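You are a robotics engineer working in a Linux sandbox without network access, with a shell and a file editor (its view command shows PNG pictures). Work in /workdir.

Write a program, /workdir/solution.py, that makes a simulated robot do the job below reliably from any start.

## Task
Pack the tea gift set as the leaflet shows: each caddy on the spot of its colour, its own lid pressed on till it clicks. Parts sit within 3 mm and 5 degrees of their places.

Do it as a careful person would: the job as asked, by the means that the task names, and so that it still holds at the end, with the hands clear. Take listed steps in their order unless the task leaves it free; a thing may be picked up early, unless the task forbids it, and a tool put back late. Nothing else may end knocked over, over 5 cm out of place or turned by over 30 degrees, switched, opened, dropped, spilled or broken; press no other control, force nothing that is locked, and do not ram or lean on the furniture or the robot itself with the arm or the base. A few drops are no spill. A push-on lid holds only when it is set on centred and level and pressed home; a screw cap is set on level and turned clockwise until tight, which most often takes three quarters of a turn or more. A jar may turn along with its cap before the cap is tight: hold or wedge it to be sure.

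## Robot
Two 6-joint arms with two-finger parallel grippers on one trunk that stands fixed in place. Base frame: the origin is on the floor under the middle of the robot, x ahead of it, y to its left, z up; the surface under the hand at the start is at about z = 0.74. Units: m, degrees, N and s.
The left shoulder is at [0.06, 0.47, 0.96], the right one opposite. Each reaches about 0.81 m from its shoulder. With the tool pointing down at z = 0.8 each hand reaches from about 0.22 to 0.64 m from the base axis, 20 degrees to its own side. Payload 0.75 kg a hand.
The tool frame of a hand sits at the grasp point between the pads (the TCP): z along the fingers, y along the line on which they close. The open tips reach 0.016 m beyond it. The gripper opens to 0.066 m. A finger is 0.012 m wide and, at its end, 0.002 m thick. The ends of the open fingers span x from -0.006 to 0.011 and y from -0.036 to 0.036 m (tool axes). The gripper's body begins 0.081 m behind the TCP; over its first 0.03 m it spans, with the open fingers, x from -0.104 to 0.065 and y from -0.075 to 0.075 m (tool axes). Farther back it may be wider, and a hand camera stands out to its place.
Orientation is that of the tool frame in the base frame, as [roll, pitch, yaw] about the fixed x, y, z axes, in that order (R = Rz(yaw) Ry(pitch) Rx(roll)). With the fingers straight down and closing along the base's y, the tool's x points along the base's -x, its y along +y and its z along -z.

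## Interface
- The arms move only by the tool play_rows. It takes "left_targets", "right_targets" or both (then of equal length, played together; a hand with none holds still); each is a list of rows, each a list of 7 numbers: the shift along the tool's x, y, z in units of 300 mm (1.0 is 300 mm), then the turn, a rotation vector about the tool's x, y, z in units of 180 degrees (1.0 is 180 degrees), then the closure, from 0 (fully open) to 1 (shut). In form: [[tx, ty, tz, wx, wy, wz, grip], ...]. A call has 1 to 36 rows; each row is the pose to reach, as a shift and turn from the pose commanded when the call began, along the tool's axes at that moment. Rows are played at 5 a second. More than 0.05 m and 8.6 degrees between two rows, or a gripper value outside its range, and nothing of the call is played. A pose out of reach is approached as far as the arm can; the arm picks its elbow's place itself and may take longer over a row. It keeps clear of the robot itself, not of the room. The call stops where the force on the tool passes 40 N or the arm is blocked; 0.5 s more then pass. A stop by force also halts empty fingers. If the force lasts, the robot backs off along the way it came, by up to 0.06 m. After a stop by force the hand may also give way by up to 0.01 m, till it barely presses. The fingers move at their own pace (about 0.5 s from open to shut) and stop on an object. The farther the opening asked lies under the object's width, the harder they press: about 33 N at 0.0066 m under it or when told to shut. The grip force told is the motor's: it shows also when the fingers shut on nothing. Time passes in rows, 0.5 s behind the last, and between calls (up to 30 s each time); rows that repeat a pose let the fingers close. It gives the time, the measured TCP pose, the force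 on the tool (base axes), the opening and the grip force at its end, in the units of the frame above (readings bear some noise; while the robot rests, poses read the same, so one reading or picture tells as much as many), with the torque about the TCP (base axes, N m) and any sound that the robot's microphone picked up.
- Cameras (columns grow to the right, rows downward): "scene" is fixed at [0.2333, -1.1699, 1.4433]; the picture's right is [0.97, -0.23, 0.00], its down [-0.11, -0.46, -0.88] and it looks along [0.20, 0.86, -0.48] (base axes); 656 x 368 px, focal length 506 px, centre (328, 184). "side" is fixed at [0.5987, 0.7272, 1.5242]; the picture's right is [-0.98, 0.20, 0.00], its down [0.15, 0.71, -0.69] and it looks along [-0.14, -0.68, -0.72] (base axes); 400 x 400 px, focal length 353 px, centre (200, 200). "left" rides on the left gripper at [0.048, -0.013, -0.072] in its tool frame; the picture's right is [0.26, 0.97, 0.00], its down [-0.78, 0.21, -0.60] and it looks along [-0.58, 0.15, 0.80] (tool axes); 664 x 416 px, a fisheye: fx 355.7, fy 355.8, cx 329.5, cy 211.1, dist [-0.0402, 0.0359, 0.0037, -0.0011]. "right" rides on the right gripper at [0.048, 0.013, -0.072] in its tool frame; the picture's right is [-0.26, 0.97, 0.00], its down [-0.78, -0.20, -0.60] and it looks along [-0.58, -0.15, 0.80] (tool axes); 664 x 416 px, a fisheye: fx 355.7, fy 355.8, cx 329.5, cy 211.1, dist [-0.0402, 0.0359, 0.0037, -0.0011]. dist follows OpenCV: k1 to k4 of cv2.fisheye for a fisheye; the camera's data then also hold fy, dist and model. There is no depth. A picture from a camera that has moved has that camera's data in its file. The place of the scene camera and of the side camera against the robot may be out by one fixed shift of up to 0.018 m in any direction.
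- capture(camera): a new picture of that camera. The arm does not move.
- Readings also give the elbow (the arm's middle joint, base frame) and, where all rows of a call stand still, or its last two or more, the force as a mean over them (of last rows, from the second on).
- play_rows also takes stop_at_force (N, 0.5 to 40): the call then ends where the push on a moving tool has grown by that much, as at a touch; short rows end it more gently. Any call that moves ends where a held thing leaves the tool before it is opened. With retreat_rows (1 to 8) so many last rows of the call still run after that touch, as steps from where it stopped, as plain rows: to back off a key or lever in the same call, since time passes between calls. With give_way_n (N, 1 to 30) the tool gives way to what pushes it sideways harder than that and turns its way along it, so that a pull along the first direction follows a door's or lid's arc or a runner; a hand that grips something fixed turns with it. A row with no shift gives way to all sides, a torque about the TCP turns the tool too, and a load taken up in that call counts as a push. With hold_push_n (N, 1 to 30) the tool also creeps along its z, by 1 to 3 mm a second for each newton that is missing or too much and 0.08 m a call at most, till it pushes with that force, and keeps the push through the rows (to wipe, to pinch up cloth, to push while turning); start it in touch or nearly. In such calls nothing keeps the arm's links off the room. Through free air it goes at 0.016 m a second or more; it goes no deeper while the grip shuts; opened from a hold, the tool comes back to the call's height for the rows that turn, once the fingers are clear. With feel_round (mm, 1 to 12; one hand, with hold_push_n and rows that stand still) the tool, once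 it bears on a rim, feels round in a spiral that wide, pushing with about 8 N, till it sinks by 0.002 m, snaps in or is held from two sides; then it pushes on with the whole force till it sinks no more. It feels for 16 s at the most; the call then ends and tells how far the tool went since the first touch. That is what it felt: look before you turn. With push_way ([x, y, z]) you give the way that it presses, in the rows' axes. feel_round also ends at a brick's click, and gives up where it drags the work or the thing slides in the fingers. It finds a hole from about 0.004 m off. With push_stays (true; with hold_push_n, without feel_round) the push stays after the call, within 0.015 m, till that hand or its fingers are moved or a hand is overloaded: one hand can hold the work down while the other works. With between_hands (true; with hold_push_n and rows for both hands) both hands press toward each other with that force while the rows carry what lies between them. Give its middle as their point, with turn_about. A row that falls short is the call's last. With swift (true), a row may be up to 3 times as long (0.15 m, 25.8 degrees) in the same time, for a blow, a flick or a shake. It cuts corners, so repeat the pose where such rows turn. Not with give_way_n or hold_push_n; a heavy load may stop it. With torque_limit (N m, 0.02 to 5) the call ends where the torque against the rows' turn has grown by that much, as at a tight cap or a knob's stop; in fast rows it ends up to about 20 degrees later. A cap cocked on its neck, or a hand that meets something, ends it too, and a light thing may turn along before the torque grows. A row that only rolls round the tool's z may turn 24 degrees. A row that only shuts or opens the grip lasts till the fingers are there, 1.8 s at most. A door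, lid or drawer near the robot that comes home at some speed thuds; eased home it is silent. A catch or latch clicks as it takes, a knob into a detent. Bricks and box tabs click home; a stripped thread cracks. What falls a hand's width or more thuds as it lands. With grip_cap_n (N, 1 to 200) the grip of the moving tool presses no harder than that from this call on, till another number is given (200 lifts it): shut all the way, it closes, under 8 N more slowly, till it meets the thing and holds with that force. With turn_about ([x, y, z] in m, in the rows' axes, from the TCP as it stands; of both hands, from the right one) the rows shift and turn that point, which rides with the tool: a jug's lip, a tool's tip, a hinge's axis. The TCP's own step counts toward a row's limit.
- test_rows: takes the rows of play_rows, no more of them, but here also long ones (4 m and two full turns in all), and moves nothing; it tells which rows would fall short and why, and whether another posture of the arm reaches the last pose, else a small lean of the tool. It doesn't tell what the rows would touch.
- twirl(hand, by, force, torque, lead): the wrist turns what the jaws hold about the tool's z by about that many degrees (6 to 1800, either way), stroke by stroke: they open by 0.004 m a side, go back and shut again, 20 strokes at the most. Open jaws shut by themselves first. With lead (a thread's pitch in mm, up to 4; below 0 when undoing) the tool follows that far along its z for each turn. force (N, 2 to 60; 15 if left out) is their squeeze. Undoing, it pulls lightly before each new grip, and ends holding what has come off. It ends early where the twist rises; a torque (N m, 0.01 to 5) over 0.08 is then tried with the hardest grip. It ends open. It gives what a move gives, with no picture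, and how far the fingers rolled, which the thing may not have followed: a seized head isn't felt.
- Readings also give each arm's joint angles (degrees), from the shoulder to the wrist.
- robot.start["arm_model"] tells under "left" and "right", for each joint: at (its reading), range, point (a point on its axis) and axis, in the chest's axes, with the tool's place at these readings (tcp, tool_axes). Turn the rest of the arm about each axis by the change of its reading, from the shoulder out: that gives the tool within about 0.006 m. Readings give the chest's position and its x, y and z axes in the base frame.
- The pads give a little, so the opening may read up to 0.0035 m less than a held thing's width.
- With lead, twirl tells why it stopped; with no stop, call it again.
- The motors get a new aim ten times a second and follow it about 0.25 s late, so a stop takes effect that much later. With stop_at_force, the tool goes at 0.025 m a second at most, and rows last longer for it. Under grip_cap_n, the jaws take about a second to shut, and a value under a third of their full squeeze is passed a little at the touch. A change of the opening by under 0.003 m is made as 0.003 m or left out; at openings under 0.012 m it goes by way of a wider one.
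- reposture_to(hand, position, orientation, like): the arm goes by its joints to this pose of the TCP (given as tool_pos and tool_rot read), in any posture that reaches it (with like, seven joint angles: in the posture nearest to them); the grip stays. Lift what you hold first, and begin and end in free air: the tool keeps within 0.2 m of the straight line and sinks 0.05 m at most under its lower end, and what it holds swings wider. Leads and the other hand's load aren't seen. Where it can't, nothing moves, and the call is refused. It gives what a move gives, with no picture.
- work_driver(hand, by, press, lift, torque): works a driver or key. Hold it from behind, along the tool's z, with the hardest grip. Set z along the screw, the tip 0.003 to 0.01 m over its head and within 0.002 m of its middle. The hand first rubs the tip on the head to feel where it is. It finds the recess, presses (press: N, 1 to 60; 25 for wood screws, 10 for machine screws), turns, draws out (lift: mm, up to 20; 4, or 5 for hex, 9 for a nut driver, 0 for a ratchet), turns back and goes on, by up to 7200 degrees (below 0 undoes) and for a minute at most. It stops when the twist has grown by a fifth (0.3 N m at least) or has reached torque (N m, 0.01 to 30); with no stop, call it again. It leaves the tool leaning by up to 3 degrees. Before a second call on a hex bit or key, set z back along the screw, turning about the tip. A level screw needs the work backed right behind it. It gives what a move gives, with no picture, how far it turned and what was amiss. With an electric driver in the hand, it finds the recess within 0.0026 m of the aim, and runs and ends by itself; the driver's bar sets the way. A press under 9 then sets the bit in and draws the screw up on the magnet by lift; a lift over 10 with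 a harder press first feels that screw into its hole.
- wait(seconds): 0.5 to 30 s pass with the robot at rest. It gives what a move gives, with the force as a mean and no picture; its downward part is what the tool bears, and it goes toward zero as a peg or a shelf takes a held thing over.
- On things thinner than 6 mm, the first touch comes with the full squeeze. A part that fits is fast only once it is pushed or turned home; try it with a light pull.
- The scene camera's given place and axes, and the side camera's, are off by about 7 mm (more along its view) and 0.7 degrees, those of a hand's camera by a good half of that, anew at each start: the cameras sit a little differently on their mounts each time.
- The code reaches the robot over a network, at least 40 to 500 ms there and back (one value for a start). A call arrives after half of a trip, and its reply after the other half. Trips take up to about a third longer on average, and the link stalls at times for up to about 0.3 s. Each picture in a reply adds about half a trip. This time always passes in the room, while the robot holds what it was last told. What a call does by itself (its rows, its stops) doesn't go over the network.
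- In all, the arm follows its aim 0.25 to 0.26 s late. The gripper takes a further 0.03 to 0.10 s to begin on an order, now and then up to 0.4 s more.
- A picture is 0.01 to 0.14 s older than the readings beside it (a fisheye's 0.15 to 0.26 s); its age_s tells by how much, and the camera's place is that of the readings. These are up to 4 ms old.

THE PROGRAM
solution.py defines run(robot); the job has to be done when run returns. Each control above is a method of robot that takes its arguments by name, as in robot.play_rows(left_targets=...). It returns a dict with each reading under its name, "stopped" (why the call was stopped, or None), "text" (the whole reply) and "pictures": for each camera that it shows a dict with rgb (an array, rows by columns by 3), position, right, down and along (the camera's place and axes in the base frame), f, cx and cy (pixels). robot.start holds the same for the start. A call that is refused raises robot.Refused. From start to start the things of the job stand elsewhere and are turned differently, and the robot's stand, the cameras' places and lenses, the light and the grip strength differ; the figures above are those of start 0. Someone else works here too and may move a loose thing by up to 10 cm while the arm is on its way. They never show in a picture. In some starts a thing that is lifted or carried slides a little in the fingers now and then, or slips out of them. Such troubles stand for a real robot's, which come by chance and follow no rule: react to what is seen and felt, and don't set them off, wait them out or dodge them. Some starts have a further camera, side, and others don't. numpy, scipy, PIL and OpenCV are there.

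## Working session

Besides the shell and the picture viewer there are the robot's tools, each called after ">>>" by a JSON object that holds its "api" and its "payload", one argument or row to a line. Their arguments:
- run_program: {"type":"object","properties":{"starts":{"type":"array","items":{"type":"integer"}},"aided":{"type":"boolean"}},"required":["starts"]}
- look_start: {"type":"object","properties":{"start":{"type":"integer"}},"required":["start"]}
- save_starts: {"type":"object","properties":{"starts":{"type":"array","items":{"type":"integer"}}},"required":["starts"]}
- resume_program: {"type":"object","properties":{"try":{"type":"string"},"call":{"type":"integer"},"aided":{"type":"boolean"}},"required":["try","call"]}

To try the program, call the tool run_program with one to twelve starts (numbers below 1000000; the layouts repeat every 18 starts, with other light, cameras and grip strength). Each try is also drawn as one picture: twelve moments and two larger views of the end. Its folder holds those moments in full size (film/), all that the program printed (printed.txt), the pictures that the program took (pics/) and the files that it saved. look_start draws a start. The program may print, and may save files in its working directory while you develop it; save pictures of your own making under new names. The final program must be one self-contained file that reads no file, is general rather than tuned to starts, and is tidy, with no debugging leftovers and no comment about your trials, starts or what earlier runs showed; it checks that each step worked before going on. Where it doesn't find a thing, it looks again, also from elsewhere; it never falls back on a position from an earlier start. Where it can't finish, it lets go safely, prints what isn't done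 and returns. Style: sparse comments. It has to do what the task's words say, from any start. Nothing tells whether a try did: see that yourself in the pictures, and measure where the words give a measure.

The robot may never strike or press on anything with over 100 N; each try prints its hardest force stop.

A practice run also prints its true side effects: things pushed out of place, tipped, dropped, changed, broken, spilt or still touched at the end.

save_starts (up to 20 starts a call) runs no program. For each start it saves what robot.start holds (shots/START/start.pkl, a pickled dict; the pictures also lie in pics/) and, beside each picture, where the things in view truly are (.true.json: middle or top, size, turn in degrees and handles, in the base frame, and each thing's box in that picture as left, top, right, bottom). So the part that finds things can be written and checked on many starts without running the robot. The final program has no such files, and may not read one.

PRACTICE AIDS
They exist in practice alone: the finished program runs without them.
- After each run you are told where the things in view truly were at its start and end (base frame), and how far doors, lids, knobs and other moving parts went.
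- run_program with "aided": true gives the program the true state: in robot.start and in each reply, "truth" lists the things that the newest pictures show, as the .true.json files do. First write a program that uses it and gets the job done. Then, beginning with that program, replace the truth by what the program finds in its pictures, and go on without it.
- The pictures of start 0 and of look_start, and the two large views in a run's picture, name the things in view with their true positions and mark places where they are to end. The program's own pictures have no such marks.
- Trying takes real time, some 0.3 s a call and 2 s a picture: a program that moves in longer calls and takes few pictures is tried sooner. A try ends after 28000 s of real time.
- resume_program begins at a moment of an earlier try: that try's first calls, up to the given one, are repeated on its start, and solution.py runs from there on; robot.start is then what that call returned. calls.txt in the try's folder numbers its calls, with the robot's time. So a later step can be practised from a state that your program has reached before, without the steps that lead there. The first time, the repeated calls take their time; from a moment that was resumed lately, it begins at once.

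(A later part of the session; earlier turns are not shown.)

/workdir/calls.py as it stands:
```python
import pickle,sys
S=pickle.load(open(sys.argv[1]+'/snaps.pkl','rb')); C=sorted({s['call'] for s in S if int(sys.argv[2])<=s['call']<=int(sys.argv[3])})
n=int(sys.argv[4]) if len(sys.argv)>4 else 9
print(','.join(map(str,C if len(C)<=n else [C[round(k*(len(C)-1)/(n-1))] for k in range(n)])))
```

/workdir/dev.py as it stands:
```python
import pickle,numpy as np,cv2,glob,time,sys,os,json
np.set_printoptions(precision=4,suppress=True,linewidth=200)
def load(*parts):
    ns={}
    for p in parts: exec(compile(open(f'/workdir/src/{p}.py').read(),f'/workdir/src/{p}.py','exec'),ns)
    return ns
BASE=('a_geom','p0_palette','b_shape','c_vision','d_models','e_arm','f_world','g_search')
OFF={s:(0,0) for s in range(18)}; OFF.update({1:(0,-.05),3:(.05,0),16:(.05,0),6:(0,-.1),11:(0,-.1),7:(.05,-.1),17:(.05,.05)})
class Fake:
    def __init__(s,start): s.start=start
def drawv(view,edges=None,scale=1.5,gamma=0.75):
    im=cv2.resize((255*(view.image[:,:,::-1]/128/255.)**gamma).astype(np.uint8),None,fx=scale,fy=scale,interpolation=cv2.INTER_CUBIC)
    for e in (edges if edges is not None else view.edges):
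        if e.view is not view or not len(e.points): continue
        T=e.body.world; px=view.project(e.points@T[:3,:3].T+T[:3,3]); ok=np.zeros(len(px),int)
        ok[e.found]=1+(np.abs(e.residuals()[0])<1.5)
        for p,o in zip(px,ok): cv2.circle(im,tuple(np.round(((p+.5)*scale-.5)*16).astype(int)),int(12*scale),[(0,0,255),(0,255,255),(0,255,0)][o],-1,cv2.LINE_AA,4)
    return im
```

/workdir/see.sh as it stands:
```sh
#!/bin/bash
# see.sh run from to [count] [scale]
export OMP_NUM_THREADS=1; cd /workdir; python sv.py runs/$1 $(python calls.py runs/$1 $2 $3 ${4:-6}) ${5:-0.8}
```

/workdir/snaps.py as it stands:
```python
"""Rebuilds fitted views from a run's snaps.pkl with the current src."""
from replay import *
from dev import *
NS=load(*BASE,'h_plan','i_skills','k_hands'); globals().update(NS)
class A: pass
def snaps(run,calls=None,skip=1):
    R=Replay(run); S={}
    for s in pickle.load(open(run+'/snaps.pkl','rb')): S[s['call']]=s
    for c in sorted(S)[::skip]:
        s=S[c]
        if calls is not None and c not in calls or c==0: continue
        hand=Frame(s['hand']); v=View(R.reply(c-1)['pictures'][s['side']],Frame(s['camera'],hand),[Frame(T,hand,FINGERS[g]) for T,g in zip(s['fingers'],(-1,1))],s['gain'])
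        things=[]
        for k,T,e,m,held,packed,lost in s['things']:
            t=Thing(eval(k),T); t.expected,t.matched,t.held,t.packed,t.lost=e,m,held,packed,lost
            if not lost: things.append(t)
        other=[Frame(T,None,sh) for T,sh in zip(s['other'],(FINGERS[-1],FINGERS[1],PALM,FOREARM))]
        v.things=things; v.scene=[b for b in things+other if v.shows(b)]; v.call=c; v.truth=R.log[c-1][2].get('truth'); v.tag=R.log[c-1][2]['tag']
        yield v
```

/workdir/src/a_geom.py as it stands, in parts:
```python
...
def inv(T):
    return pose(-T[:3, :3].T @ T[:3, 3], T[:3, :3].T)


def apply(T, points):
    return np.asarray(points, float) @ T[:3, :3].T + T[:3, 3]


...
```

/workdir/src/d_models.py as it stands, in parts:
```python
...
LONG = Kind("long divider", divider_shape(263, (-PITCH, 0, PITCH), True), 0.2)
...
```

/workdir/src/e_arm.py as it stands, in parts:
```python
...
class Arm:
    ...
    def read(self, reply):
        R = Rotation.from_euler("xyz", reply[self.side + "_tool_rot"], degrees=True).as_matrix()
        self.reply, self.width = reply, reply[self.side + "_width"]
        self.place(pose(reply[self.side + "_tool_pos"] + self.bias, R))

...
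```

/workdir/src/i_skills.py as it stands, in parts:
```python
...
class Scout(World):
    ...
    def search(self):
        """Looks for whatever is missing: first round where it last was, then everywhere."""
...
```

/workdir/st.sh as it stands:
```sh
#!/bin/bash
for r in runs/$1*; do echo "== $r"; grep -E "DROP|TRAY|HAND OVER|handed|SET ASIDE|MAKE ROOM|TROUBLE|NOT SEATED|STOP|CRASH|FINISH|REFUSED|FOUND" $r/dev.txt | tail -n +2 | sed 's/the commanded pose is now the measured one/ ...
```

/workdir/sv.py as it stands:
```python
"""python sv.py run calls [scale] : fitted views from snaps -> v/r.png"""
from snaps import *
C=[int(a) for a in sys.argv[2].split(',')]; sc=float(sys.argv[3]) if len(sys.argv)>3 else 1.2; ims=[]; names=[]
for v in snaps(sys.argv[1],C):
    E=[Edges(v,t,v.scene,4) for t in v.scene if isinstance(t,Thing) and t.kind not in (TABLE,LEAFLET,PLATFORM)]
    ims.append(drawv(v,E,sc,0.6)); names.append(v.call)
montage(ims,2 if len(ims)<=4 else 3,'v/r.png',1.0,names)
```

```bash
cd /workdir; for s in 3213 3204 3205; do echo == $s; grep -E "DROP|TRAY|HAND OVER|SET ASIDE|MAKE ROOM|TROUBLE|NOT SEATED|STOP|CRASH|FOUND|PICK cup" runs/036_start$s/dev.txt | grep -v "dev drop" | tail -n +2 | sed 's/the commanded pose is now the measured one//; s/play_rows stopped in //' | cut -c1-130 | head -34; done
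```

```text
== 3213
[48 134s] TROUBLE something has moved
[54 148s] FOUND [('cover', 497, -354, 0), ('long div', 488, -222, 0)] missing [] 4s
[158 382s] PICK cup left lean 41 x -5 cost 1.2  open 65 tilt 0 final at [510. 174. 773.] q [-20.  55.  62. -38.  78. 115.]
[172 417s] DROP laid in 180
[180 434s] FOUND [('cup', 511, 18, 87)] missing [] 4s
[185 454s] DROP options ends 0 side 1 at [-32.  40.  31.] yaw 180
[185 454s] PICK cup left lean 90 x -24 cost 5.1  open 63 tilt 87 relay [575. 363. 771.] at [511.  18. 780.] q [-40.  63.  38. -16.
[189 471s] TROUBLE the cup needs another grip
[194 495s] DROP options ends 0 side 0 at [-34.  39.  30.] yaw 178
[194 495s] DROP options ends 0 side 0 at [-34.  39.  30.] yaw 178
[194 495s] MAKE ROOM cup
[194 495s] TROUBLE there is no way to pack the cup
[201 515s] FOUND [('cup', 511, 19, 87)] missing [] 10s
[206 542s] DROP options ends 0 side 3 at [-32.  40.  31.] yaw 180
[206 542s] PICK cup left lean 70 x 13 cost 4.9  open 65 tilt 87 relay [425.  79. 771.] at [511.  18. 780.] q [-46.  54.  59.   3. 
[215 566s] TROUBLE the cup isn't seen in the hand
[215 566s] SET ASIDE cup
[230 594s] TROUBLE the cup isn't seen in the hand
[272 658s] FOUND [('cup', 637, 290, 88)] missing [] 5s
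[282 700s] NOT SEATED long divider [0.7 0.1 0.2] 26/194 est-true [ -69.4 -212.5   -0.2] tilt 0.2/0
[288 728s] NOT SEATED short divider [0.6 0.2 0.6] 23/133 est-true [ -69.6 -278.1    0. ] tilt 0.5/0
[294 754s] NOT SEATED short divider [0.8 0.1 0.3] 0/118 est-true [  -4.8 -221.1   -0.1] tilt 0.2/0
[299 772s] NOT SEATED short divider [ 0.4 22.2 51.8] 94/121 est-true [  -3.6 -155.    18.3] tilt 51.8/0
[305 784s] FOUND [] missing ['long divider', 'short divider'] 10s
[311 806s] FOUND [('short di', 551, 100, 0), ('short di', 600, 93, 0)] missing ['long divider'] 18s
[328 864s] FOUND [] missing ['long divider'] 20s
[345 924s] FOUND [('long div', 588, 139, 146)] missing [] 16s
[345 924s] MAKE ROOM long divider
[345 924s] PICK cup left lean 41 x -5 cost 1.9  open 57 tilt 0 final at [635. 168. 773.] q [-19.  59.  52. -41.  54.  79.]
[348 952s] TROUBLE something has moved
[354 965s] FOUND [('cup', 568, 162, 75)] missing ['long divider'] 14s
[372 1024s] FOUND [] missing ['long divider'] 17s
[389 1083s] FOUND [('long div', 617, 151, 157)] missing [] 15s
[389 1083s] MAKE ROOM long divider
== 3204
[158 362s] PICK cup left lean 41 x -5 cost 1.4  open 65 tilt 0 final at [527. 198. 773.] q [ -44.   56.   59.   39.   79. -115.]
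[174 409s] DROP laid in 160
[182 426s] FOUND [('cup', 508, 15, 87)] missing [] 8s
[187 451s] DROP options ends 0 side 0 at [-34.  32.  32.] yaw 160
[187 451s] DROP options ends 2 side 0 at [-34.  32.  32.] yaw 160
[187 451s] PICK cup right lean 90 x -26 cost 3.9  open 53 tilt 87 relay [ 425. -133.  771.] at [508.  15. 781.] q [ 41.  57.  52. 
[205 485s] PICK cup right lean 41 x -5 cost 2.4  open 65 tilt 87 relay [412.  62. 749.] at [ 413. -113.  773.] q [ 64.  58.  63. -
[207 492s] TROUBLE something has moved
[213 505s] FOUND [('cup', 444, -96, 87)] missing [] 4s
[219 534s] PICK cup right lean 47 x -6 cost 2.8  open 65 tilt 87 relay [412.  62. 749.] at [444. -96. 773.] q [ 62.  59.  59. -47.
[236 569s] PICK cup left lean 20 x -0 cost 0.5  open 65 tilt 0 final at [412.  62. 772.] q [-50.  36.  90.   2.  32.  -5.]
[258 611s] PICK cup left lean 41 x -5 cost 1.3  open 65 tilt 0 final at [432. 210. 773.] q [ -51.   43.   86.   38.   72. -128.]
[274 651s] DROP laid in 180
[284 676s] FOUND [('cup', 510, -48, 87)] missing [] 4s
[290 705s] DROP options ends 0 side 0 at [-32. -30.  32.] yaw 180
[290 705s] DROP options ends 2 side 0 at [-32. -30.  32.] yaw 180
[290 705s] PICK cup right lean 90 x -26 cost 4.6  open 53 tilt 87 relay [ 477. -308.  771.] at [510. -48. 781.] q [ 37.  60.  42. 
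[306 736s] PICK cup right lean 30 x 10 cost 2.2  open 65 tilt 87 relay [ 465. -288.  749.] at [ 448. -297.  775.] q [ 48.  50.  87
[329 778s] PICK cup right lean 10 x 2 cost 0.3  open 65 tilt 0 final at [ 466. -288.  772.] q [ 20.  29. 101.  11.  47. -65.]
[358 822s] PICK cup left lean 41 x -5 cost 1.4  open 65 tilt 0 final at [640. 241. 773.] q [-33.  54.  63.  46.  51. -87.]
[376 867s] DROP laid in 180
[382 880s] FOUND [('cup', 507, 78, 87)] missing [] 2s
[387 899s] DROP options ends 0 side 0 at [-34.  92.  31.] yaw -179
[387 899s] DROP options ends 2 side 0 at [-34.  92.  31.] yaw -179
[387 899s] PICK cup left lean 90 x -26 cost 4.7  open 53 tilt 87 relay [485. 212. 771.] at [507.  78. 780.] q [ -39.   61.   39.  
[405 938s] PICK cup left lean 35 x -3 cost 2.2  open 65 tilt 87 relay [561. 188. 749.] at [461. 206. 774.] q [-54.  36. 117.  91. 
[425 987s] PICK cup left lean 10 x 2 cost 0.2  open 65 tilt 0 final at [561. 189. 772.] q [-29.  48.  66.  -2.  55.   3.]
[444 1013s] PICK cup left lean 0 x 4 cost 1.7  open 65 tilt 0 relay [412.  62. 749.] at [309. 416. 773.] q [-12.   6. 141.  -1.  3
[468 1051s] PICK cup right lean 20 x -0 cost 0.2  open 65 tilt 0 final at [412.  63. 772.] q [55. 57. 49.  1. 57. -7.]
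== 3205
[160 388s] PICK cup left lean 41 x -5 cost 0.9  open 65 tilt 0 final at [386.  49. 772.] q [ -66.   51.   69.   40.   73. -114.]
[170 414s] DROP cannot lay in
[183 438s] PICK cup left lean 41 x -5 cost 1.3  open 65 tilt 0 final at [607. 173. 773.] q [-35.  47.  77.  46.  31. -73.]
[197 474s] DROP laid in 180
[205 490s] FOUND [('cup', 514, 34, 87)] missing [] 9s
[210 517s] DROP options ends 0 side 0 at [-31.  97.  32.] yaw 180
[210 517s] DROP options ends 0 side 0 at [-31.  97.  32.] yaw 180
[210 517s] MAKE ROOM cup
[229 554s] DROP options ends 0 side 0 at [-31.  97.  32.] yaw 180
[229 554s] DROP options ends 0 side 0 at [-31.  97.  32.] yaw 180
[229 554s] MAKE ROOM cup
[229 554s] TROUBLE there is no way to pack the cup
[235 568s] FOUND [('cup', 510, 34, 83)] missing [] 9s
[240 595s] DROP options ends 0 side 0 at [-32.  97.  33.] yaw 180
[240 595s] DROP options ends 0 side 0 at [-32.  97.  33.] yaw 180
[240 595s] MAKE ROOM cup
[240 595s] TROUBLE there is no way to pack the cup
[247 615s] FOUND [('cup', 514, 34, 87)] missing [] 10s
[252 642s] DROP options ends 0 side 0 at [-31.  97.  32.] yaw 180
[252 642s] DROP options ends 0 side 0 at [-31.  97.  32.] yaw 180
[252 642s] PICK cup right lean 41 x -5 cost 1.4  open 65 tilt 0 final at [ 353. -181.  772.] q [  25.   31.  110.   51.   59. -131
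[266 680s] DROP laid in -160
[272 694s] FOUND [('cup', 510, -92, 87)] missing [] 3s
[278 723s] DROP options ends 0 side 0 at [-36. -29.  31.] yaw -162
[278 723s] DROP options ends 4 side 0 at [-36. -29.  31.] yaw -162
[278 723s] PICK cup right lean 90 x -22 cost 4.4  open 53 tilt 87 relay [ 430. -179.  771.] at [511. -92. 780.] q [ 34.  57.  48. 
[295 759s] PICK cup right lean 41 x -5 cost 2.1  open 65 tilt 87 relay [ 645. -331.  749.] at [ 420. -158.  775.] q [ 61.  52.  75
[312 799s] DROP options ends 0 side 0 at [-31.  97.  32.] yaw 180
[312 799s] DROP options ends 0 side 0 at [-31.  97.  32.] yaw 180
[312 799s] PICK cup right lean 10 x 2 cost 0.2  open 65 tilt 0 final at [ 646. -332.  772.] q [ 11.  55.  51.   5.  68. -34.]
[333 837s] DROP options ends 0 side 0 at [-31.  97.  32.] yaw 180
[333 837s] DROP options ends 0 side 0 at [-31.  97.  32.] yaw 180
[333 837s] PICK cup left lean 41 x -5 cost 2.3  open 65 tilt 87 relay [415.  41. 749.] at [399. 445. 763.] q [ 22.  39. 107. -44. 
[351 880s] DROP options ends 0 side 0 at [-31.  97.  32.] yaw 180
```

```bash
cd /workdir; export OMP_NUM_THREADS=1; cat > t93.py <<'E'
from snaps import *
import sys
run=sys.argv[1]; a,b=int(sys.argv[2]),int(sys.argv[3]); name=sys.argv[4] if len(sys.argv)>4 else 'long divider'
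log=pickle.load(open(run+'/calls.pkl','rb'))[1]; S={s['call']:s for s in pickle.load(open(run+'/snaps.pkl','rb'))}
for c in range(a,b+1):
    n,k,r=log[c-1]; line=f"{c} {n} {r['tag'][-2:]}"
    if 'right_tool_pos' in r and n!='capture': line+=f" R {(np.array(r['right_tool_pos'])*1e3).round(1)} {r['right_tool_rot']} F {r['right_ft_force']}"
    if n=='capture':
        t=[t for t in r.get('truth') or [] if name in t['name']]
        line+=f" {k} true {[(x['centre'],x['tilt'],x['turn'] if 'turn' in x else '') for x in t]}"
        if c in S:
            th={k:T for k,T,*_ in S[c]['things']}; L=inv(th['TRAY'])@th['LONG']
            line+=f" est-in-tray {(apply(L,LONG.shape.middle)*1e3).round(1)} ends {(apply(L,[[-.131,0,0],[.131,0,0]])*1e3).round(1).tolist()}"
    print(line)
E
python t93.py runs/036_start3312 58 77; sed -n '/^\[62 /,/^\[68 /p' runs/036_start3312/dev.txt | cut -c1-150; ./see.sh 036_start3312 62 67 3 1.0
```

```text
58 play_rows ('play_rows',) R [ 447.1 -229.5  810.1] [-175.8, 27.7, -176.7] F [0.4, 0.5, -4.0]
59 play_rows ('carry', 'travel') R [539.8 -73.  865.8] [179.1, 26.6, -92.7] F [-6.4, -3.4, -0.2]
60 play_rows ('carry', 'travel') R [542.8 -70.6 827.7] [179.1, 27.0, -86.4] F [1.0, 0.0, 2.2]
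61 play_rows ('carry', 'vantage') R [542.5 -71.4 826.2] [178.9, 26.9, -86.5] F [-0.1, 0.3, 0.6]
62 capture ('carry', 'check_hold') {'camera': 'left'} true [([0.541, -0.022, 0.811], 0, '')] est-in-tray [-0.3 -1.6 63.1] ends [[-0.0, -132.8, 49.1], [-0.7, 129.2, 45.4]]
63 play_rows ('line_up', 'settle') R [543.6 -69.8 822.3] [179.3, 27.6, -86.3] F [1.2, 1.2, 1.4]
64 play_rows ('line_up', 'settle') R [544.3 -69.3 823.1] [179.4, 27.7, -86.1] F [-7.7, -4.3, 1.5]
65 capture ('line_up', 'check_hold') {'camera': 'left'} true [([0.543, -0.02, 0.809], 1, '')] est-in-tray [ 0.3  0.5 61.2] ends [[0.8, -130.5, 45.0], [-0.1, 131.5, 45.6]]
66 play_rows ('play_rows', 'place') R [545.2 -68.5 818.6] [179.5, 28.6, -86.4] F [-9.4, -6.4, 13.9]
67 capture ('place', 'check_hold') {'camera': 'left'} true [([0.543, -0.019, 0.804], 0, '')] est-in-tray [ 1.2  1.1 56.1] ends [[1.0, -130.2, 42.8], [1.6, 131.8, 37.8]]
68 play_rows ('recover', 'settle') R [544.2 -68.6 838.8] [179.8, 28.6, -86.0] F [1.6, 1.0, -2.7]
69 play_rows ('travel', 'park') R [545.2 -68.5 841.7] [-179.9, 28.7, -85.9] F [2.1, 1.6, -2.4]
70 play_rows ('carry', 'travel') R [544.1 -70.7 826.1] [179.1, 29.5, -86.5] F [1.4, 0.5, 1.3]
71 play_rows ('carry', 'vantage') R [543.8 -71.1 824.5] [178.9, 29.5, -86.6] F [-0.5, -0.2, 1.3]
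72 capture ('carry', 'check_hold') {'camera': 'left'} true [([0.542, -0.021, 0.81], 1, '')] est-in-tray [ 0.1 -1.1 62.9] ends [[-0.2, -132.2, 47.9], [0.4, 129.8, 46.3]]
73 play_rows ('line_up', 'settle') R [544.2 -69.8 821.1] [179.1, 29.9, -86.4] F [-4.1, -2.6, 1.2]
74 capture ('line_up', 'check_hold') {'camera': 'left'} true [([0.543, -0.02, 0.807], 1, '')] est-in-tray [ 0.4 -0.1 59.8] ends [[0.3, -131.0, 43.3], [0.5, 131.0, 44.5]]
75 play_rows ('play_rows', 'place') R [546.4 -68.2 819.2] [179.6, 31.0, -86.6] F [-1.9, -3.0, 11.8]
76 capture ('place', 'check_hold') {'camera': 'left'} true [([0.546, -0.018, 0.805], 0, '')] est-in-tray [ 3.3  1.6 57.5] ends [[2.3, -129.5, 42.9], [4.5, 132.5, 40.5]]
77 play_rows ('recover', 'settle') R [546.3 -69.3 838.4] [179.9, 30.8, -86.3] F [3.7, 1.9, -2.0]
[62 179s]  hold 141/154 moved [ 0.6 -0.1 -0.9  0.1  0.5 -0. ] w 2.2 est-true [-1.3  0.4  1.1] tilt 0.8/0
[64 183s]   settle 2 [0.7 0.2] [-0.1 -0.1  0.2]
[65 183s]  hold 140/154 moved [-1.5 -0.1 -1.6  0.1 -0.3 -0. ] w 2.2 est-true [-2.7  0.5  1.2] tilt 0.3/1
[67 186s]  hold 137/156 moved [ 1.2  0.   0.7 -0.   2.1 -0. ] w 2.2 est-true [-1.8  0.1  1.1] tilt 1.2/0
[67 186s] TROUBLE the long divider doesn't go in
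[68 190s]   settle 1 [1.9 0.3] [ 0.1 -0.2  0.2]
```

View /workdir/v/r.png

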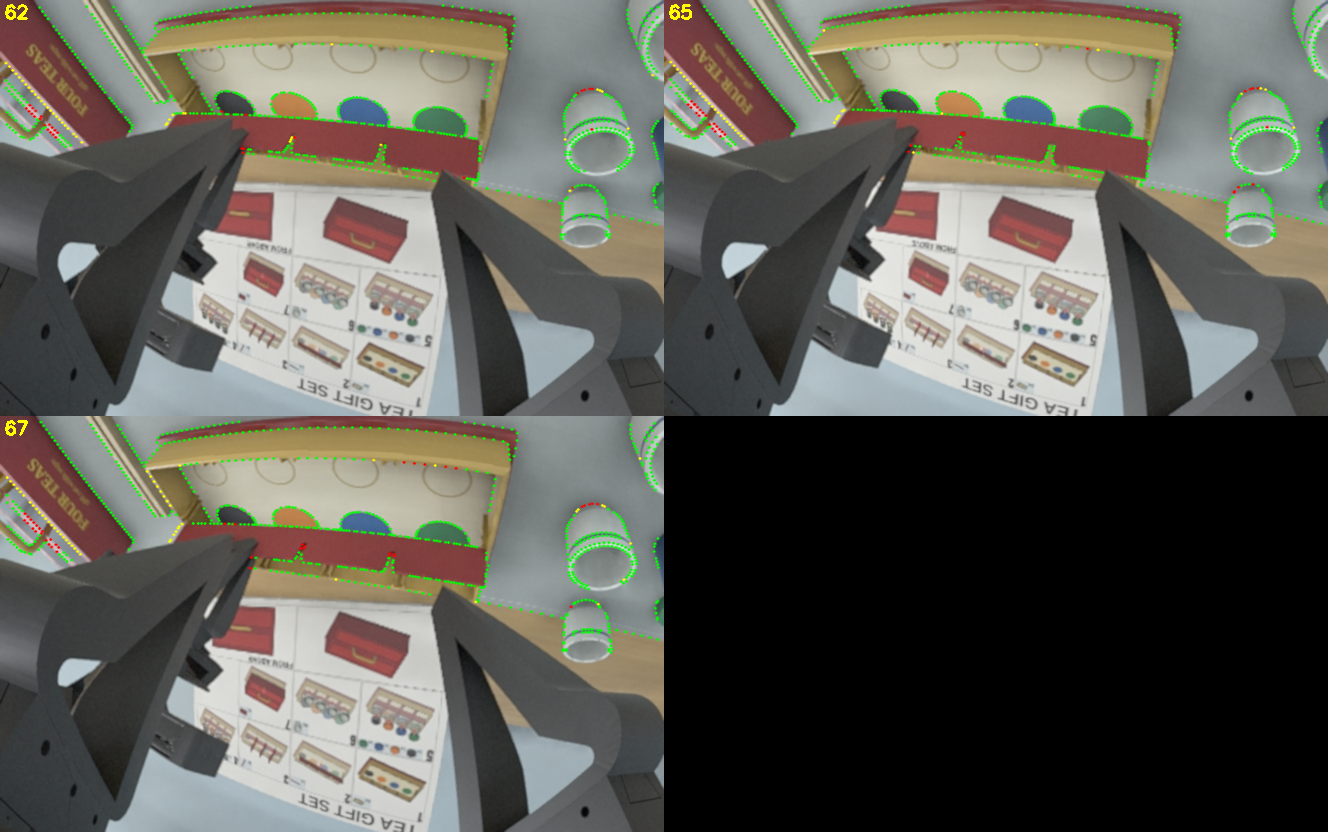

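```bash
cd /workdir; cat src/f_world.py; grep -n "not in HOLDERS) +\|for eye in" bak/*/k_hands.py | cut -c1-170
```

```text
# ---------------------------------------------------------------- what is known about the room

ARM_PRIOR = np.diag(np.square([*np.multiply([0.7, 0.5, 0.5, 2.5, 2.5, 2.5], DEG), 9 * MM, 4 * MM, 3 * MM,
                               *[0.25 * DEG] * 3, *[1.0 * MM] * 3, *[0.5 * DEG] * 3]))
ARM_DRIFT = np.diag(np.square([*np.multiply([0.02, 0.02, 0.03, 0.06, 0.06, 0.06], DEG), *[0.12 * MM] * 3, *[0] * 9]))


class Thing(Frame):
    def __init__(self, kind, T, parent=None):
        super().__init__(T, parent, kind.shape)
        self.kind, self.origin = kind, T
        self.packed = self.lost = self.fallen = False
        self.expected = self.matched = self.doubts = 0

    @property
    def centre(self):
        return apply(self.world, self.shape.middle)

    @property
    def share(self):
        """How much of its outline the last picture bore out."""
        return self.matched / (self.expected + 5)

    def correct(self, step):
        self.T = nudged(self.T, step)


def camera_pose(picture):
    u, _, v = np.linalg.svd(np.column_stack([picture["right"], picture["down"], picture["along"]]))
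    return pose(picture["position"], u @ v)


class World:
    """The things and the arms' calibrations, under one covariance that every picture narrows."""

    def __init__(self, robot):
        self.robot, self.things, self.slots, self.cov = robot, [], {}, np.zeros((0, 0))
        self.tray = self.mat = None
        self.surroundings = [Thing(PLATFORM, pose())]
        self.arms = [Arm(robot, "left"), Arm(robot, "right")]
        for arm, mate in zip(self.arms, self.arms[::-1]):
            arm.mate = mate
            self.reset(arm, ARM_PRIOR)

    def reset(self, owner, cov):
        if owner not in self.slots:
            self.slots[owner] = slice(len(self.cov), len(self.cov) + len(cov))
            self.cov = np.pad(self.cov, (0, len(cov)))
        slot = self.slots[owner]
        self.cov[slot], self.cov[:, slot] = 0, 0
        self.cov[slot, slot] = cov

    def loosen(self, owner, cov):
        self.cov[self.slots[owner], self.slots[owner]] += cov

    def jolt(self, across):
        """The tray may have been pushed by so many millimetres, and what is packed in it by a little more."""
        G = np.zeros((len(self.cov), 6))
        for thing in self.things:
            if thing is self.tray or thing.packed:
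                G[self.slots[thing]] = carrying(thing.T[:3, 3] - self.tray.T[:3, 3])
                self.loosen(thing, thing.kind.round * spread(0.4, 0.4, 0, 0, 0, 0))
        self.cov += G @ spread(across, across, 0, 0, 0, across / 3) @ G.T

    def add(self, kind, T, cov, beside=None):
        """A new thing; one placed beside another shares that one's doubt."""
        thing = Thing(kind, T)
        self.things.append(thing)
        self.reset(thing, 0 * cov)
        if beside:
            self.cov[self.slots[thing]] = self.cov[self.slots[beside]]
            self.cov[:, self.slots[thing]] = self.cov[:, self.slots[beside]]
        self.loosen(thing, cov)
        return thing

    def all(self, family):
        return [thing for thing in self.things if thing.kind.family == family]

    def standing(self, *but):
        """Everything that is known to be somewhere and isn't in a hand."""
        held = [arm.held for arm in self.arms]
        return [thing for thing in self.surroundings + self.things if not (thing.lost or thing in held or thing in but)]

    def scene(self, view):
        bodies = [thing for thing in self.surroundings + self.things if not thing.lost] + view.arm.mate.body()
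        return [body for body in bodies if view.shows(body)]

    def view(self, arm, picture=None):
        """A picture from the hand, with the hand where its calibration puts it."""
        picture = picture or self.robot.capture(camera=arm.side)["pictures"][arm.side]
        arm.refine(camera_pose(picture) @ inv(arm.mount))
        view = View(picture, Frame(arm.camera, arm.hand), arm.fingers(), arm.gain)
        view.arm, view.q = arm, arm.q
        self.balance(view)
        return view

    def balance(self, view):
        """Scales the picture's colours till the large surfaces show their usual ones."""
        if self.mat:
            pixels = view.grid(14).reshape(-1, 2)
            material = view.cast(view.rays(pixels), self.scene(view))[1]
            plain = np.isin(material, [MATERIAL[name] for name in ("mat", "cream", "table")])
            plain &= misfit(tones(view.sample(pixels)), material) < 25
        else:
            # Wherever the mat lies, it takes up most of the table before the robot.
            pixels = view.project(spatial(lattice((0.33, -0.4), (0.66, 0.35), 0.012), MAT_Z))
            material = np.full(len(pixels), MATERIAL["mat"])
            plain = view.inside(pixels) & (view.cast(view.rays(pixels), [])[2] < 0)
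            plain &= np.all(np.abs(tones(view.sample(pixels)) - TONE[material]) < [0.8, 0.25, 0.32], 1)
        if plain.sum() > 25:
            ratios = USUAL[material[plain]] / np.maximum(view.sample(pixels[plain]), 1)
            view.gain = view.arm.gain = view.gain * np.median(ratios, 0)

    def fit_camera(self, view):
        """Places the camera on the hand by the outline of the fingers."""
        fits = []
        for shift in [(0, 0, 0), *itertools.product((-4 * MM, 4 * MM), repeat=3)]:
            view.frame.T = shifted(view.arm.mount, shift)
            edges, _ = fit([view], [], dict.fromkeys(view.fingers, 40), [view.frame], spread(4, 4, 4, 0.35, 0.35, 0.35))
            fits.append((sum(edge.matched(1) for edge in edges) - norm(shift), view.frame.T))
        view.frame.T = view.arm.camera = max(fits, key=lambda f: f[0])[1]

    def absorb(self, H, before, after, change):
        """Spreads what was learnt about the quantities H over everything that is tied to them."""
        gain = self.cov @ H.T @ np.linalg.inv(before)
        cov = self.cov - gain @ (before - after) @ gain.T
        self.cov = (cov + cov.T) / 2
        for owner, slot in self.slots.items():
            owner.correct(gain[slot] @ change)

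    def anchor(self, view, thing, seen):
        """Takes in that the view shows the thing roughly at a given pose."""
        hand, H = view.frame.parent, np.zeros((6, len(self.cov)))
        H[:, self.slots[view.arm]] = -carrying(seen[:3, 3] - hand.T[:3, 3]) @ view.arm.sensitivity(view.q)
        H[:, self.slots[thing]] = np.eye(6)
        self.absorb(H, H @ self.cov @ H.T + spread(4, 4, 4, 1, 1, 1), 0, gap(seen, thing.T))
        hand.T = view.arm.true(view.q)

    def level(self, thing, z):
        """Takes in that the thing stands flat at a height."""
        H = np.zeros((3, len(self.cov)))
        H[:, self.slots[thing]] = np.eye(6)[2:5]
        change = np.array([z - thing.T[2, 3], *rotvec(swing(thing.T[:3, 2], UP))[:2]])
        self.absorb(H, H @ self.cov @ H.T + spread(0, 0, 0.2, 0.2, 0.2, 0)[2:5, 2:5], 0, change)

    def learn(self, view):
        """Fits the hand and everything known to the view; things that don't match it are left out."""
        arm, hand = view.arm, view.frame.parent
        hand.T = arm.true(view.q)
        scene = self.scene(view)
        self.loosen(arm, ARM_DRIFT)
        for thing in self.things:
            thing.expected = thing.matched = 0
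        # A divider is edge-on to the camera of the hand that holds it.
        things = [thing for thing in scene if thing in self.slots and not (thing is arm.held and thing.kind in HOLDERS)]
        while things:
            free = [hand, *things]
            start = [frame.T for frame in free]
            H = np.zeros((6 * len(free), len(self.cov)))
            H[:6, self.slots[arm]] = arm.sensitivity(view.q)
            for k, thing in enumerate(things, 1):
                H[6 * k:6 * k + 6, self.slots[thing]] = np.eye(6)
            before = H @ self.cov @ H.T
            before[:6, :6] += spread(0.15, 0.15, 0.15, 0.03, 0.03, 0.03) + 0.002 * np.diag(np.diag(before)[:6])
            reaches = {thing: self.doubt(view, thing, before, k) for k, thing in enumerate(things, 1)}
            edges, after = fit([view], scene, reaches, free, before)
            for edge in edges:
                edge.body.expected, edge.body.matched = edge.expected, edge.matched()
            change = np.concatenate([gap(frame.T, T) for frame, T in zip(free, start)])
            for frame, T in zip(free, start):
                frame.T = T
            good = [thing for thing in things if thing.matched >= 0.3 * thing.expected or not thing.matched]
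            if len(good) == len(things):
                self.absorb(H, before, after, change)
                break
            things = good
        hand.T = arm.true(view.q)
        return view

    @staticmethod
    def doubt(view, thing, cov, k):
        """How many pixels off the thing's edges may be."""
        centre, G = thing.centre, np.zeros((6, len(cov)))
        G[:, 6 * k:6 * k + 6] = np.eye(6)
        if thing is not view.arm.held:
            G[:, :6] = -carrying(centre - view.frame.parent.T[:3, 3])
        variance, size = np.diag(G @ cov @ G.T), min(thing.shape.radius, 0.15)
        error = math.sqrt(variance[:3].sum() + variance[3:].sum() * size ** 2 / 2)
        return float(np.clip(2 * error * view.focal[0] / max(norm(centre - view.eye) - size / 2, 0.09), 4, 40))

    def better_fit(self, view, thing, starts, leeway, share, riders=()):
        """A pose near one of the starts that fits the view much better than the thing's own does, or None."""
        best, least = None, 1.2 * thing.matched + 5
        others = [body for body in self.scene(view) if body is not thing and body not in riders]
        for T in starts:
            trial = Frame(T, thing.parent, thing.shape)
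            scene = [trial, *(Frame(inv(thing.T) @ rider.T, trial, rider.shape) for rider in riders), *others]
            edges = fit([view], scene, {trial: 25}, [trial], leeway(T))[0][0]
            if edges.matched() > max(least, share * edges.expected):
                best, least = trial.T, edges.matched()
        return best
bak/src_b/k_hands.py:101:        for eye in [arm] * (thing.kind not in HOLDERS) + [helper] * (helper not in self.parked):
bak/src_b/k_hands.py:226:        for eye in (arm, self.other(arm)):
bak/src_c/k_hands.py:101:        for eye in [arm] * (thing.kind not in HOLDERS) + [helper] * (helper not in self.parked):
bak/src_c/k_hands.py:226:        for eye in (arm, self.other(arm)):
bak/src_d/k_hands.py:85:        for eye in [arm] * (thing.kind not in HOLDERS) + [helper] * (helper not in self.parked):
bak/src_d/k_hands.py:231:        for eye in (arm, self.other(arm)):
bak/src_e/k_hands.py:85:        for eye in [arm] * (thing.kind not in HOLDERS) + [helper] * (helper not in self.parked):
bak/src_e/k_hands.py:231:        for eye in (arm, self.other(arm)):
bak/src_f/k_hands.py:88:        for eye in [arm] * (thing.kind not in HOLDERS) + [helper] * (helper not in self.parked):
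bak/src_f/k_hands.py:248:        for eye in (arm, self.other(arm)):
bak/src_g/k_hands.py:88:        for eye in [arm] * (thing.kind not in HOLDERS) + [helper] * (helper not in self.parked):
bak/src_g/k_hands.py:254:        for eye in (arm, self.other(arm)):
bak/src_h/k_hands.py:132:        for eye in [arm] * (thing.kind not in HOLDERS) + [helper] * (helper not in self.parked):
bak/src_h/k_hands.py:300:        for eye in (arm, self.other(arm)):
bak/src_i/k_hands.py:132:        for eye in [arm] * (thing.kind not in HOLDERS) + [helper] * (helper not in self.parked):
bak/src_i/k_hands.py:300:        for eye in (arm, self.other(arm)):
bak/src_j/k_hands.py:135:        for eye in [arm] * (thing.kind not in HOLDERS) + [helper] * (helper not in self.parked):
bak/src_j/k_hands.py:287:        for eye in (arm, self.other(arm)):
bak/src_k/k_hands.py:135:        for eye in [arm] * (thing.kind not in HOLDERS) + [helper] * (helper not in self.parked):
bak/src_k/k_hands.py:288:        for eye in (arm, arm.mate):
bak/src_l/k_hands.py:135:        for eye in [arm] * (thing.kind not in HOLDERS) + [helper] * (helper not in self.parked):
bak/src_l/k_hands.py:289:        for eye in (arm, arm.mate):
bak/src_m/k_hands.py:135:        for eye in [arm] * (thing.kind not in HOLDERS) + [helper] * (helper not in self.parked):
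bak/src_m/k_hands.py:295:        for eye in (arm, arm.mate):
bak/src_n/k_hands.py:140:        for eye in [arm] * (thing.kind not in HOLDERS) + [helper] * (helper not in self.parked):
bak/src_n/k_hands.py:304:        for eye in (arm, arm.mate):
```

```bash
cd /workdir; cat src/c_vision.py | sed -n 60,254p
```

```text
        return np.stack(np.meshgrid(*(np.arange(step / 2 - 0.5, n, step) for n in self.size)), -1)

    def weigh(self, scene=()):
        """Rates each pixel for each material against the bare ground and against what the scene would show there."""
        tone = np.float32(tones(cv2.resize(self.image, self.size // 2, interpolation=cv2.INTER_AREA) * self.gain / 128))
        off = [np.square((tone - usual) / width).sum(-1) for usual, width in np.float32([*zip(TONE, TONE_WIDTH)])]
        likeness = [np.exp(np.minimum.reduce([off[k] for k in shades]) / -12) for shades in SHADES]
        known = np.maximum(likeness[MATERIAL["mat"]], likeness[MATERIAL["table"]]).clip(0.2)
        depth, material = self.render(scene)
        for k in np.unique(material[material > MATERIAL["hidden"]]):
            known = np.maximum(known, likeness[int(k)] * cv2.dilate(np.uint8(material == k), np.ones((5, 5))))
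        self.evidence = np.int8([100 * cv2.dilate(layer - known, np.ones((2, 2))) for layer in likeness])
        self.depth = cv2.erode(depth, np.ones((3, 3))) * ((material != MATERIAL["any"]) | (depth > 1))

    def render(self, scene):
        """Coarse pictures of the scene's depth and materials."""
        grid = self.grid(6)
        layers = self.cast(self.rays(grid.reshape(-1, 2)), scene)[:2]
        return [cv2.resize(np.float32(layer).reshape(grid.shape[:2]).clip(0, 99), self.size // 2,
                           interpolation=cv2.INTER_NEAREST_EXACT) for layer in layers]

    def mask(self, body):
        """Leaves what a body covers out of searches."""
        self.depth[self.render([body])[0] < 1] = 0

    def shows(self, body):
        centre = apply(body.world, body.shape.middle)
        off = math.asin(min(1.0, body.shape.radius / norm(centre - self.eye))) / DEG
        return off > 60 or angle(centre - self.eye, self.frame.world[:3, 2]) < 62 + off

    def _bent(self, theta):
        return theta * np.polyval([*self.dist[::-1], 1], theta * theta)

    def project(self, points):
        T = self.frame.world
        local = (points - T[:3, 3]) @ T[:3, :3]
        off = np.maximum(np.hypot(local[..., 0], local[..., 1]), 1e-9)
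        theta = np.minimum(np.arctan2(off, local[..., 2]), 1.4)
        return local[..., :2] * (self._bent(theta) / off)[..., None] * self.focal + self.centre

    def rays(self, pixels):
        flat = (pixels - self.centre) / self.focal
        bent = np.maximum(np.hypot(flat[..., 0], flat[..., 1]), 1e-9)
        table = np.linspace(0, 1.4, 400)
        theta = np.interp(bent, self._bent(table), table)
        local = np.concatenate([flat * (np.sin(theta) / bent)[..., None], np.cos(theta)[..., None]], -1)
        return local @ self.frame.world[:3, :3].T

    @property
    def eye(self):
        return self.frame.world[:3, 3]

    def inside(self, pixels, margin=2):
        return np.all((pixels >= margin) & (pixels <= self.size - 1 - margin), -1)

    def sample(self, pixels):
        flat = pixels.reshape(-1, 2).astype(np.float32)
        padded = np.vstack([flat, np.zeros((512 - len(flat) % 512, 2), np.float32)]).reshape(-1, 512, 2)
        values = cv2.remap(self.image, padded, None, cv2.INTER_LINEAR, borderMode=cv2.BORDER_REPLICATE)
        return values.reshape(-1, 3)[:len(flat)].reshape(*pixels.shape[:-1], 3) * self.gain / 128

    def cast(self, rays, scene):
        """Depth, material and index of the body that each ray meets first."""
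        depth = np.full(len(rays), np.inf)
        material, owner = np.zeros(len(rays), int), np.full(len(rays), -1)
        for k, body in enumerate([*scene, *self.fingers]):
            T = body.world
            d, m = body.shape.cast((self.eye - T[:3, 3]) @ T[:3, :3], rays @ T[:3, :3])
            nearer = d < depth
            depth[nearer], material[nearer], owner[nearer] = d[nearer], m[nearer], k
        return depth, material, owner


class Edges:
    """The colour edges of one body that a view should show, and where they were found."""

    def __init__(self, view, body, scene, reach):
        self.view, self.body, self.reach = view, body, reach
        T = body.world
        points, tangents = body.shape.outline(apply(inv(T), view.eye))
        world = apply(T, points)
        pixels = view.project(world)
        keep = np.flatnonzero(view.inside(pixels, 5))
        distance = np.linalg.norm(world[keep] - view.eye, axis=1)
        keep = keep[view.cast(unit(world[keep] - view.eye), scene)[0] > distance - 1.5 * MM]
        along = view.project(world[keep] + MM * tangents[keep] @ T[:3, :3].T) - pixels[keep]
        normals = unit(along)[:, ::-1] * [1, -1]
        probes = pixels[keep, None] + np.array([-2.6, -0.7, 0.7, 2.6])[:, None] * normals[:, None]
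        sides, owners = (a.reshape(-1, 4) for a in view.cast(view.rays(probes.reshape(-1, 2)), scene)[1:])
        own = owners == [*scene, *view.fingers].index(body)
        clean = (sides[:, 0] == sides[:, 1]) & (sides[:, 2] == sides[:, 3]) & (sides[:, 1] != sides[:, 2])
        clean &= ((sides != MATERIAL["hidden"]) & (own | (sides != MATERIAL["finger"]))).all(1)
        clean &= own.any(1) & (np.linalg.norm(along, axis=1) > 0.15)
        cells = np.column_stack([np.round(pixels[keep] / 4), sides[:, 1:3].min(1), sides[:, 1:3].max(1)])[clean]
        chosen = np.flatnonzero(clean)[np.unique(cells, axis=0, return_index=True)[1]]
        self.points, self.pixels = points[keep][chosen], pixels[keep][chosen]
        self.normals, self.sides, self.own = normals[chosen], sides[chosen, 1:3], own[chosen, 1:3]
        self._search(int(reach))

    def _search(self, reach):
        steps = np.arange(-reach - 3, reach + 4, dtype=float)
        line = self.pixels[:, None] + steps[:, None] * self.normals[:, None]
        across = self.normals[:, None, ::-1] * [1.3, -1.3]
        rgb = sum(self.view.sample(line + k * across) for k in (-1, 0, 1)) / 3
        tone = tones(rgb)
        before, after = (tone[:, :-6] + tone[:, 1:-5]) / 2, (tone[:, 6:] + tone[:, 5:-1]) / 2
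        first, second = self.sides[:, :1], self.sides[:, 1:]
        fits, crossed = (misfit(before, first), misfit(after, second)), (misfit(before, second), misfit(after, first))
        # What lies behind a body may be in deep shade, so long as it differs from the body.
        cost = sum(np.where(self.own[:, k, None] | (crossed[k] < fits[1 - k] + 6), fits[k],
                            misfit(side, self.sides[:, k, None], True)) for k, side in enumerate((before, after)))
        swapped = sum(crossed)
        slope = np.linalg.norm(np.square(rgb[:, 2:]) - np.square(rgb[:, :-2]), axis=2)
        low, mid, high = slope[:, 1:-3], slope[:, 2:-2], slope[:, 3:-1]
        contrast = np.linalg.norm((after - before) * [1, 1.5, 1.5], axis=2)
        good = (mid >= low) & (mid > high) & (mid > 350) & (contrast > 0.1) & (cost < 22) & (cost < swapped + 1)
        good &= self.view.inside(line[:, 3:-3], 3)
        score = cost - 8 * np.minimum(contrast, 0.6) + 4 * np.square(steps[3:-3] / reach)
        best = np.where(good, score, np.inf).argmin(1) if len(good) else np.zeros(0, int)
        each = np.arange(len(best))
        low, mid, high = low[each, best], mid[each, best], high[each, best]
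        self.offsets = steps[3:-3][best] + 0.5 * (high - low) / np.maximum(2 * mid - low - high, 1e-6)
        self.found = good[each, best]
        self.expected = int(np.sum(self.found | (rgb[:, reach:reach + 7].mean(2).max(1) > DARK)))

    def residuals(self):
        """Pixel residuals, their gradients by the world points, and those points."""
        world = apply(self.body.world, self.points[self.found])
        moved = self.view.project(world + np.vstack([np.zeros(3), 1e-5 * np.eye(3)])[:, None])
        along = ((moved - self.pixels[self.found]) * self.normals[self.found]).sum(2)
        return along[0] - self.offsets[self.found], (along[1:] - along[0]).T / 1e-5, world

    def matched(self, within=1.5):
        return int((np.abs(self.residuals()[0]) < within).sum())


def fit(views, scene, reaches, free, cov):
    """Moves the free frames, within their joint covariance, till the bodies' edges match the views.

    reaches tells for each body how many pixels off its edges may be at first.
    Returns the edges and the frames' new covariance.
    """
    start, prior = [frame.T for frame in free], np.linalg.inv(cov)
    passes = 2 + max(0, math.ceil(math.log(max(reaches.values(), default=3) / 5, 1.8)))
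    edges, info = [], prior
    for level in range(passes):
        edges = [Edges(view, body, scene, max(3, reach / 1.8 ** level))
                 for view in views for body, reach in reaches.items()]
        for share in np.geomspace(1 / 2, 1 / 6, 4):
            info = prior.copy()
            pull = prior @ np.concatenate([gap(T, frame.T) for T, frame in zip(start, free)])
            for edge in (e for e in edges if e.found.any()):
                residual, gradient, world = edge.residuals()
                J = np.zeros((len(residual), len(pull)))
                for k, frame in enumerate(free):
                    sign = edge.body.within(frame) - edge.view.frame.within(frame)
                    if sign:
                        R = np.eye(3) if frame.parent is None else frame.parent.world[:3, :3]
                        lever = np.cross(world - frame.world[:3, 3], gradient)
                        J[:, 6 * k:6 * k + 6] = sign * np.hstack([gradient @ R, lever @ R])
                width = max(0.6, share * edge.reach)
                weight = 1 / np.square(1 + np.square(residual / (2 * width))) / (0.5 + len(residual) / 60)
                info += (J.T * weight) @ J
                pull -= J.T @ (weight * residual)
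            for frame, step in zip(free, np.linalg.solve(info, pull).reshape(-1, 6)):
                frame.T = nudged(frame.T, step)
    return edges, np.linalg.inv(info)


def hollowness(view, points, scene):
    """Above zero where the brightness at the points varies more than it does on a flat face."""
    pixels, distance = view.project(points), np.linalg.norm(points - view.eye, axis=1)
    clear = view.inside(pixels) & (view.cast(unit(points - view.eye), scene)[0] > distance - 2 * MM)
    brightness = np.log(view.sample(pixels).mean(1) + 3)[clear]
    return clear.mean() * min(np.ptp(np.percentile(brightness, (10, 90))) - 0.36, 0.3) if clear.any() else 0.0


def agreement(views, shape, poses, skip=1, caution=16):
    """How well the views' colours bear out the shape at each pose, from -1 to 1; caution favours what shows in full."""
    R, total, count = poses[:, :3, :3], np.zeros(len(poses)), np.zeros(len(poses))
    middles = R @ shape.middle + poses[:, :3, 3]
    for view in views:
        distance = np.linalg.norm(view.eye - middles, axis=1)
        seen = np.flatnonzero(view.inside(view.project(middles), -20) & (distance < 0.55))
        nearest = (np.einsum("nij,ni->nj", R[seen], view.eye - middles[seen]) @ DIRECTIONS.T).argmax(1)
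        for k in np.unique(nearest):
            group, (points, material, area) = seen[nearest == k], shape.look(k)
            points = points[::skip] @ R[group].transpose(0, 2, 1) + poses[group, None, :3, 3]
            pixels = view.project(points)
            x, y = np.moveaxis(np.clip(pixels / 2 + 0.25, 0, view.size // 2 - 1).astype(int), -1, 0)
            clear = view.inside(pixels) & (np.linalg.norm(points - view.eye, axis=2) < view.depth[y, x] + 0.015)
            weight = clear * skip * np.minimum(0.33 / distance[group, None], 1) ** 2
            total[group] += area * (view.evidence[material[::skip], y, x] * weight).sum(1)
            count[group] += weight.sum(1)
    return total / 100 / (count + caution)
```

```bash
cd /workdir; export OMP_NUM_THREADS=1; cat > t94.py <<'E'
import glob,re,sys
import numpy as np
for pre in sys.argv[1:]:
    L=[];S=[]
    for run in sorted(glob.glob(f'runs/{pre}_*')):
        try: lines=open(run+'/dev.txt').read().split('\n')
        except: continue
        cur=None; seq=[]; out=[]
        for l in lines:
            if 'PICK' in l: cur=l.split('PICK ')[1].split()[0]; seq=[]; arm='L' if ' left ' in l else 'R'
            m=re.search(r'hold .* est-true \[(.*?)\]',l)
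            if m and cur in('long','short'):
                e=[float(x) for x in m.group(1).split()]; seq.append(e)
                if len(seq)==3: (L if cur=='long' else S).append((run[-4:],arm,e[0] if cur=='long' else e[1]))
    print(pre,'long',[(a,v) for r,a,v in L][:16]); print('   short',np.round(np.std([v for *_,v in S]),2) if S else '',[(a,v) for r,a,v in S][:14])
E
python t94.py 031 034 036 029 028 027 | cut -c1-330; grep -l "doesn't go in" runs/036*/dev.txt; ./see.sh 036_start3312 50 132 2 1.0; python sv.py runs/036_start3312 48,50,130,132 0.7
```

```text
031 long [('R', 0.2), ('R', 0.5), ('R', -0.1), ('R', -0.0)]
   short 0.34 [('R', 0.2), ('L', 0.4), ('R', 0.5), ('R', -0.6), ('R', -0.4), ('R', 0.4), ('R', 0.1), ('R', 0.4), ('L', 0.6), ('R', 0.2), ('R', -0.0), ('L', 0.3), ('R', -0.1)]
034 long [('R', -0.4), ('R', -0.6), ('R', -0.4), ('R', -0.6), ('R', -0.2), ('R', -0.4), ('R', 0.1), ('R', -0.0)]
   short 0.52 [('R', 0.5), ('R', 0.0), ('R', 0.1), ('R', -1.0), ('R', -0.3), ('R', -0.7), ('R', -0.3), ('L', 1.1), ('R', 0.6), ('L', 0.3), ('R', 0.1), ('L', 0.2), ('R', -0.3), ('L', -0.2)]
036 long [('R', -0.3), ('R', -0.8), ('R', -0.1), ('R', 0.0), ('R', -0.4), ('R', -0.8), ('R', -0.6), ('R', -0.3), ('R', -2.7), ('R', -2.1), ('R', -2.8), ('R', 1.1), ('R', 0.6), ('R', -0.3), ('R', -0.4), ('R', -0.2)]
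   short 0.84 [('R', 0.6), ('L', 1.4), ('R', 1.2), ('R', 0.3), ('R', -0.2), ('R', 0.3), ('R', -0.8), ('L', 0.3), ('R', -0.6), ('R', -0.3), ('L', 1.7), ('R', 0.2), ('R', 0.9), ('L', 0.4)]
029 long [('R', -0.2), ('R', 0.4), ('R', -0.3), ('R', -0.4), ('R', 0.4), ('R', -0.7), ('R', -0.8), ('R', 0.1), ('R', -0.5), ('R', -0.4), ('R', -0.7)]
   short 21.05 [('R', 0.9), ('R', 1.4), ('L', 2.3), ('R', 1.9), ('R', -0.0), ('L', 0.1), ('R', -0.2), ('R', -0.0), ('L', 0.1), ('R', -0.3), ('R', -0.3), ('L', -0.3), ('R', -0.2), ('R', -0.1)]
028 long [('R', -0.0), ('R', 0.0), ('R', -0.9), ('R', -0.2), ('R', -0.5), ('R', 0.4), ('R', -0.3), ('R', -0.7), ('R', 0.4), ('R', -0.5)]
   short 1.09 [('R', 0.4), ('R', -0.1), ('R', 0.2), ('R', 0.4), ('L', 1.5), ('R', 0.4), ('R', -0.8), ('L', 0.1), ('R', -1.4), ('R', -0.2), ('R', 0.0), ('R', 0.1), ('R', -0.3), ('R', 0.8)]
027 long [('R', -0.3), ('R', -0.7), ('R', -0.2), ('R', -0.4), ('R', 0.3), ('R', -0.3), ('R', -0.2), ('R', -0.5), ('R', -0.6), ('R', 24.7)]
   short 0.53 [('R', 0.0), ('L', 0.8), ('R', -0.2), ('L', -0.1), ('R', -0.7), ('R', 0.1), ('R', -0.1), ('R', -0.2), ('R', 0.0), ('R', 0.7), ('R', 0.5), ('R', -0.6), ('L', 0.2), ('R', -1.0)]
runs/036_start3206/dev.txt
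runs/036_start3212/dev.txt
runs/036_start3312/dev.txt
```

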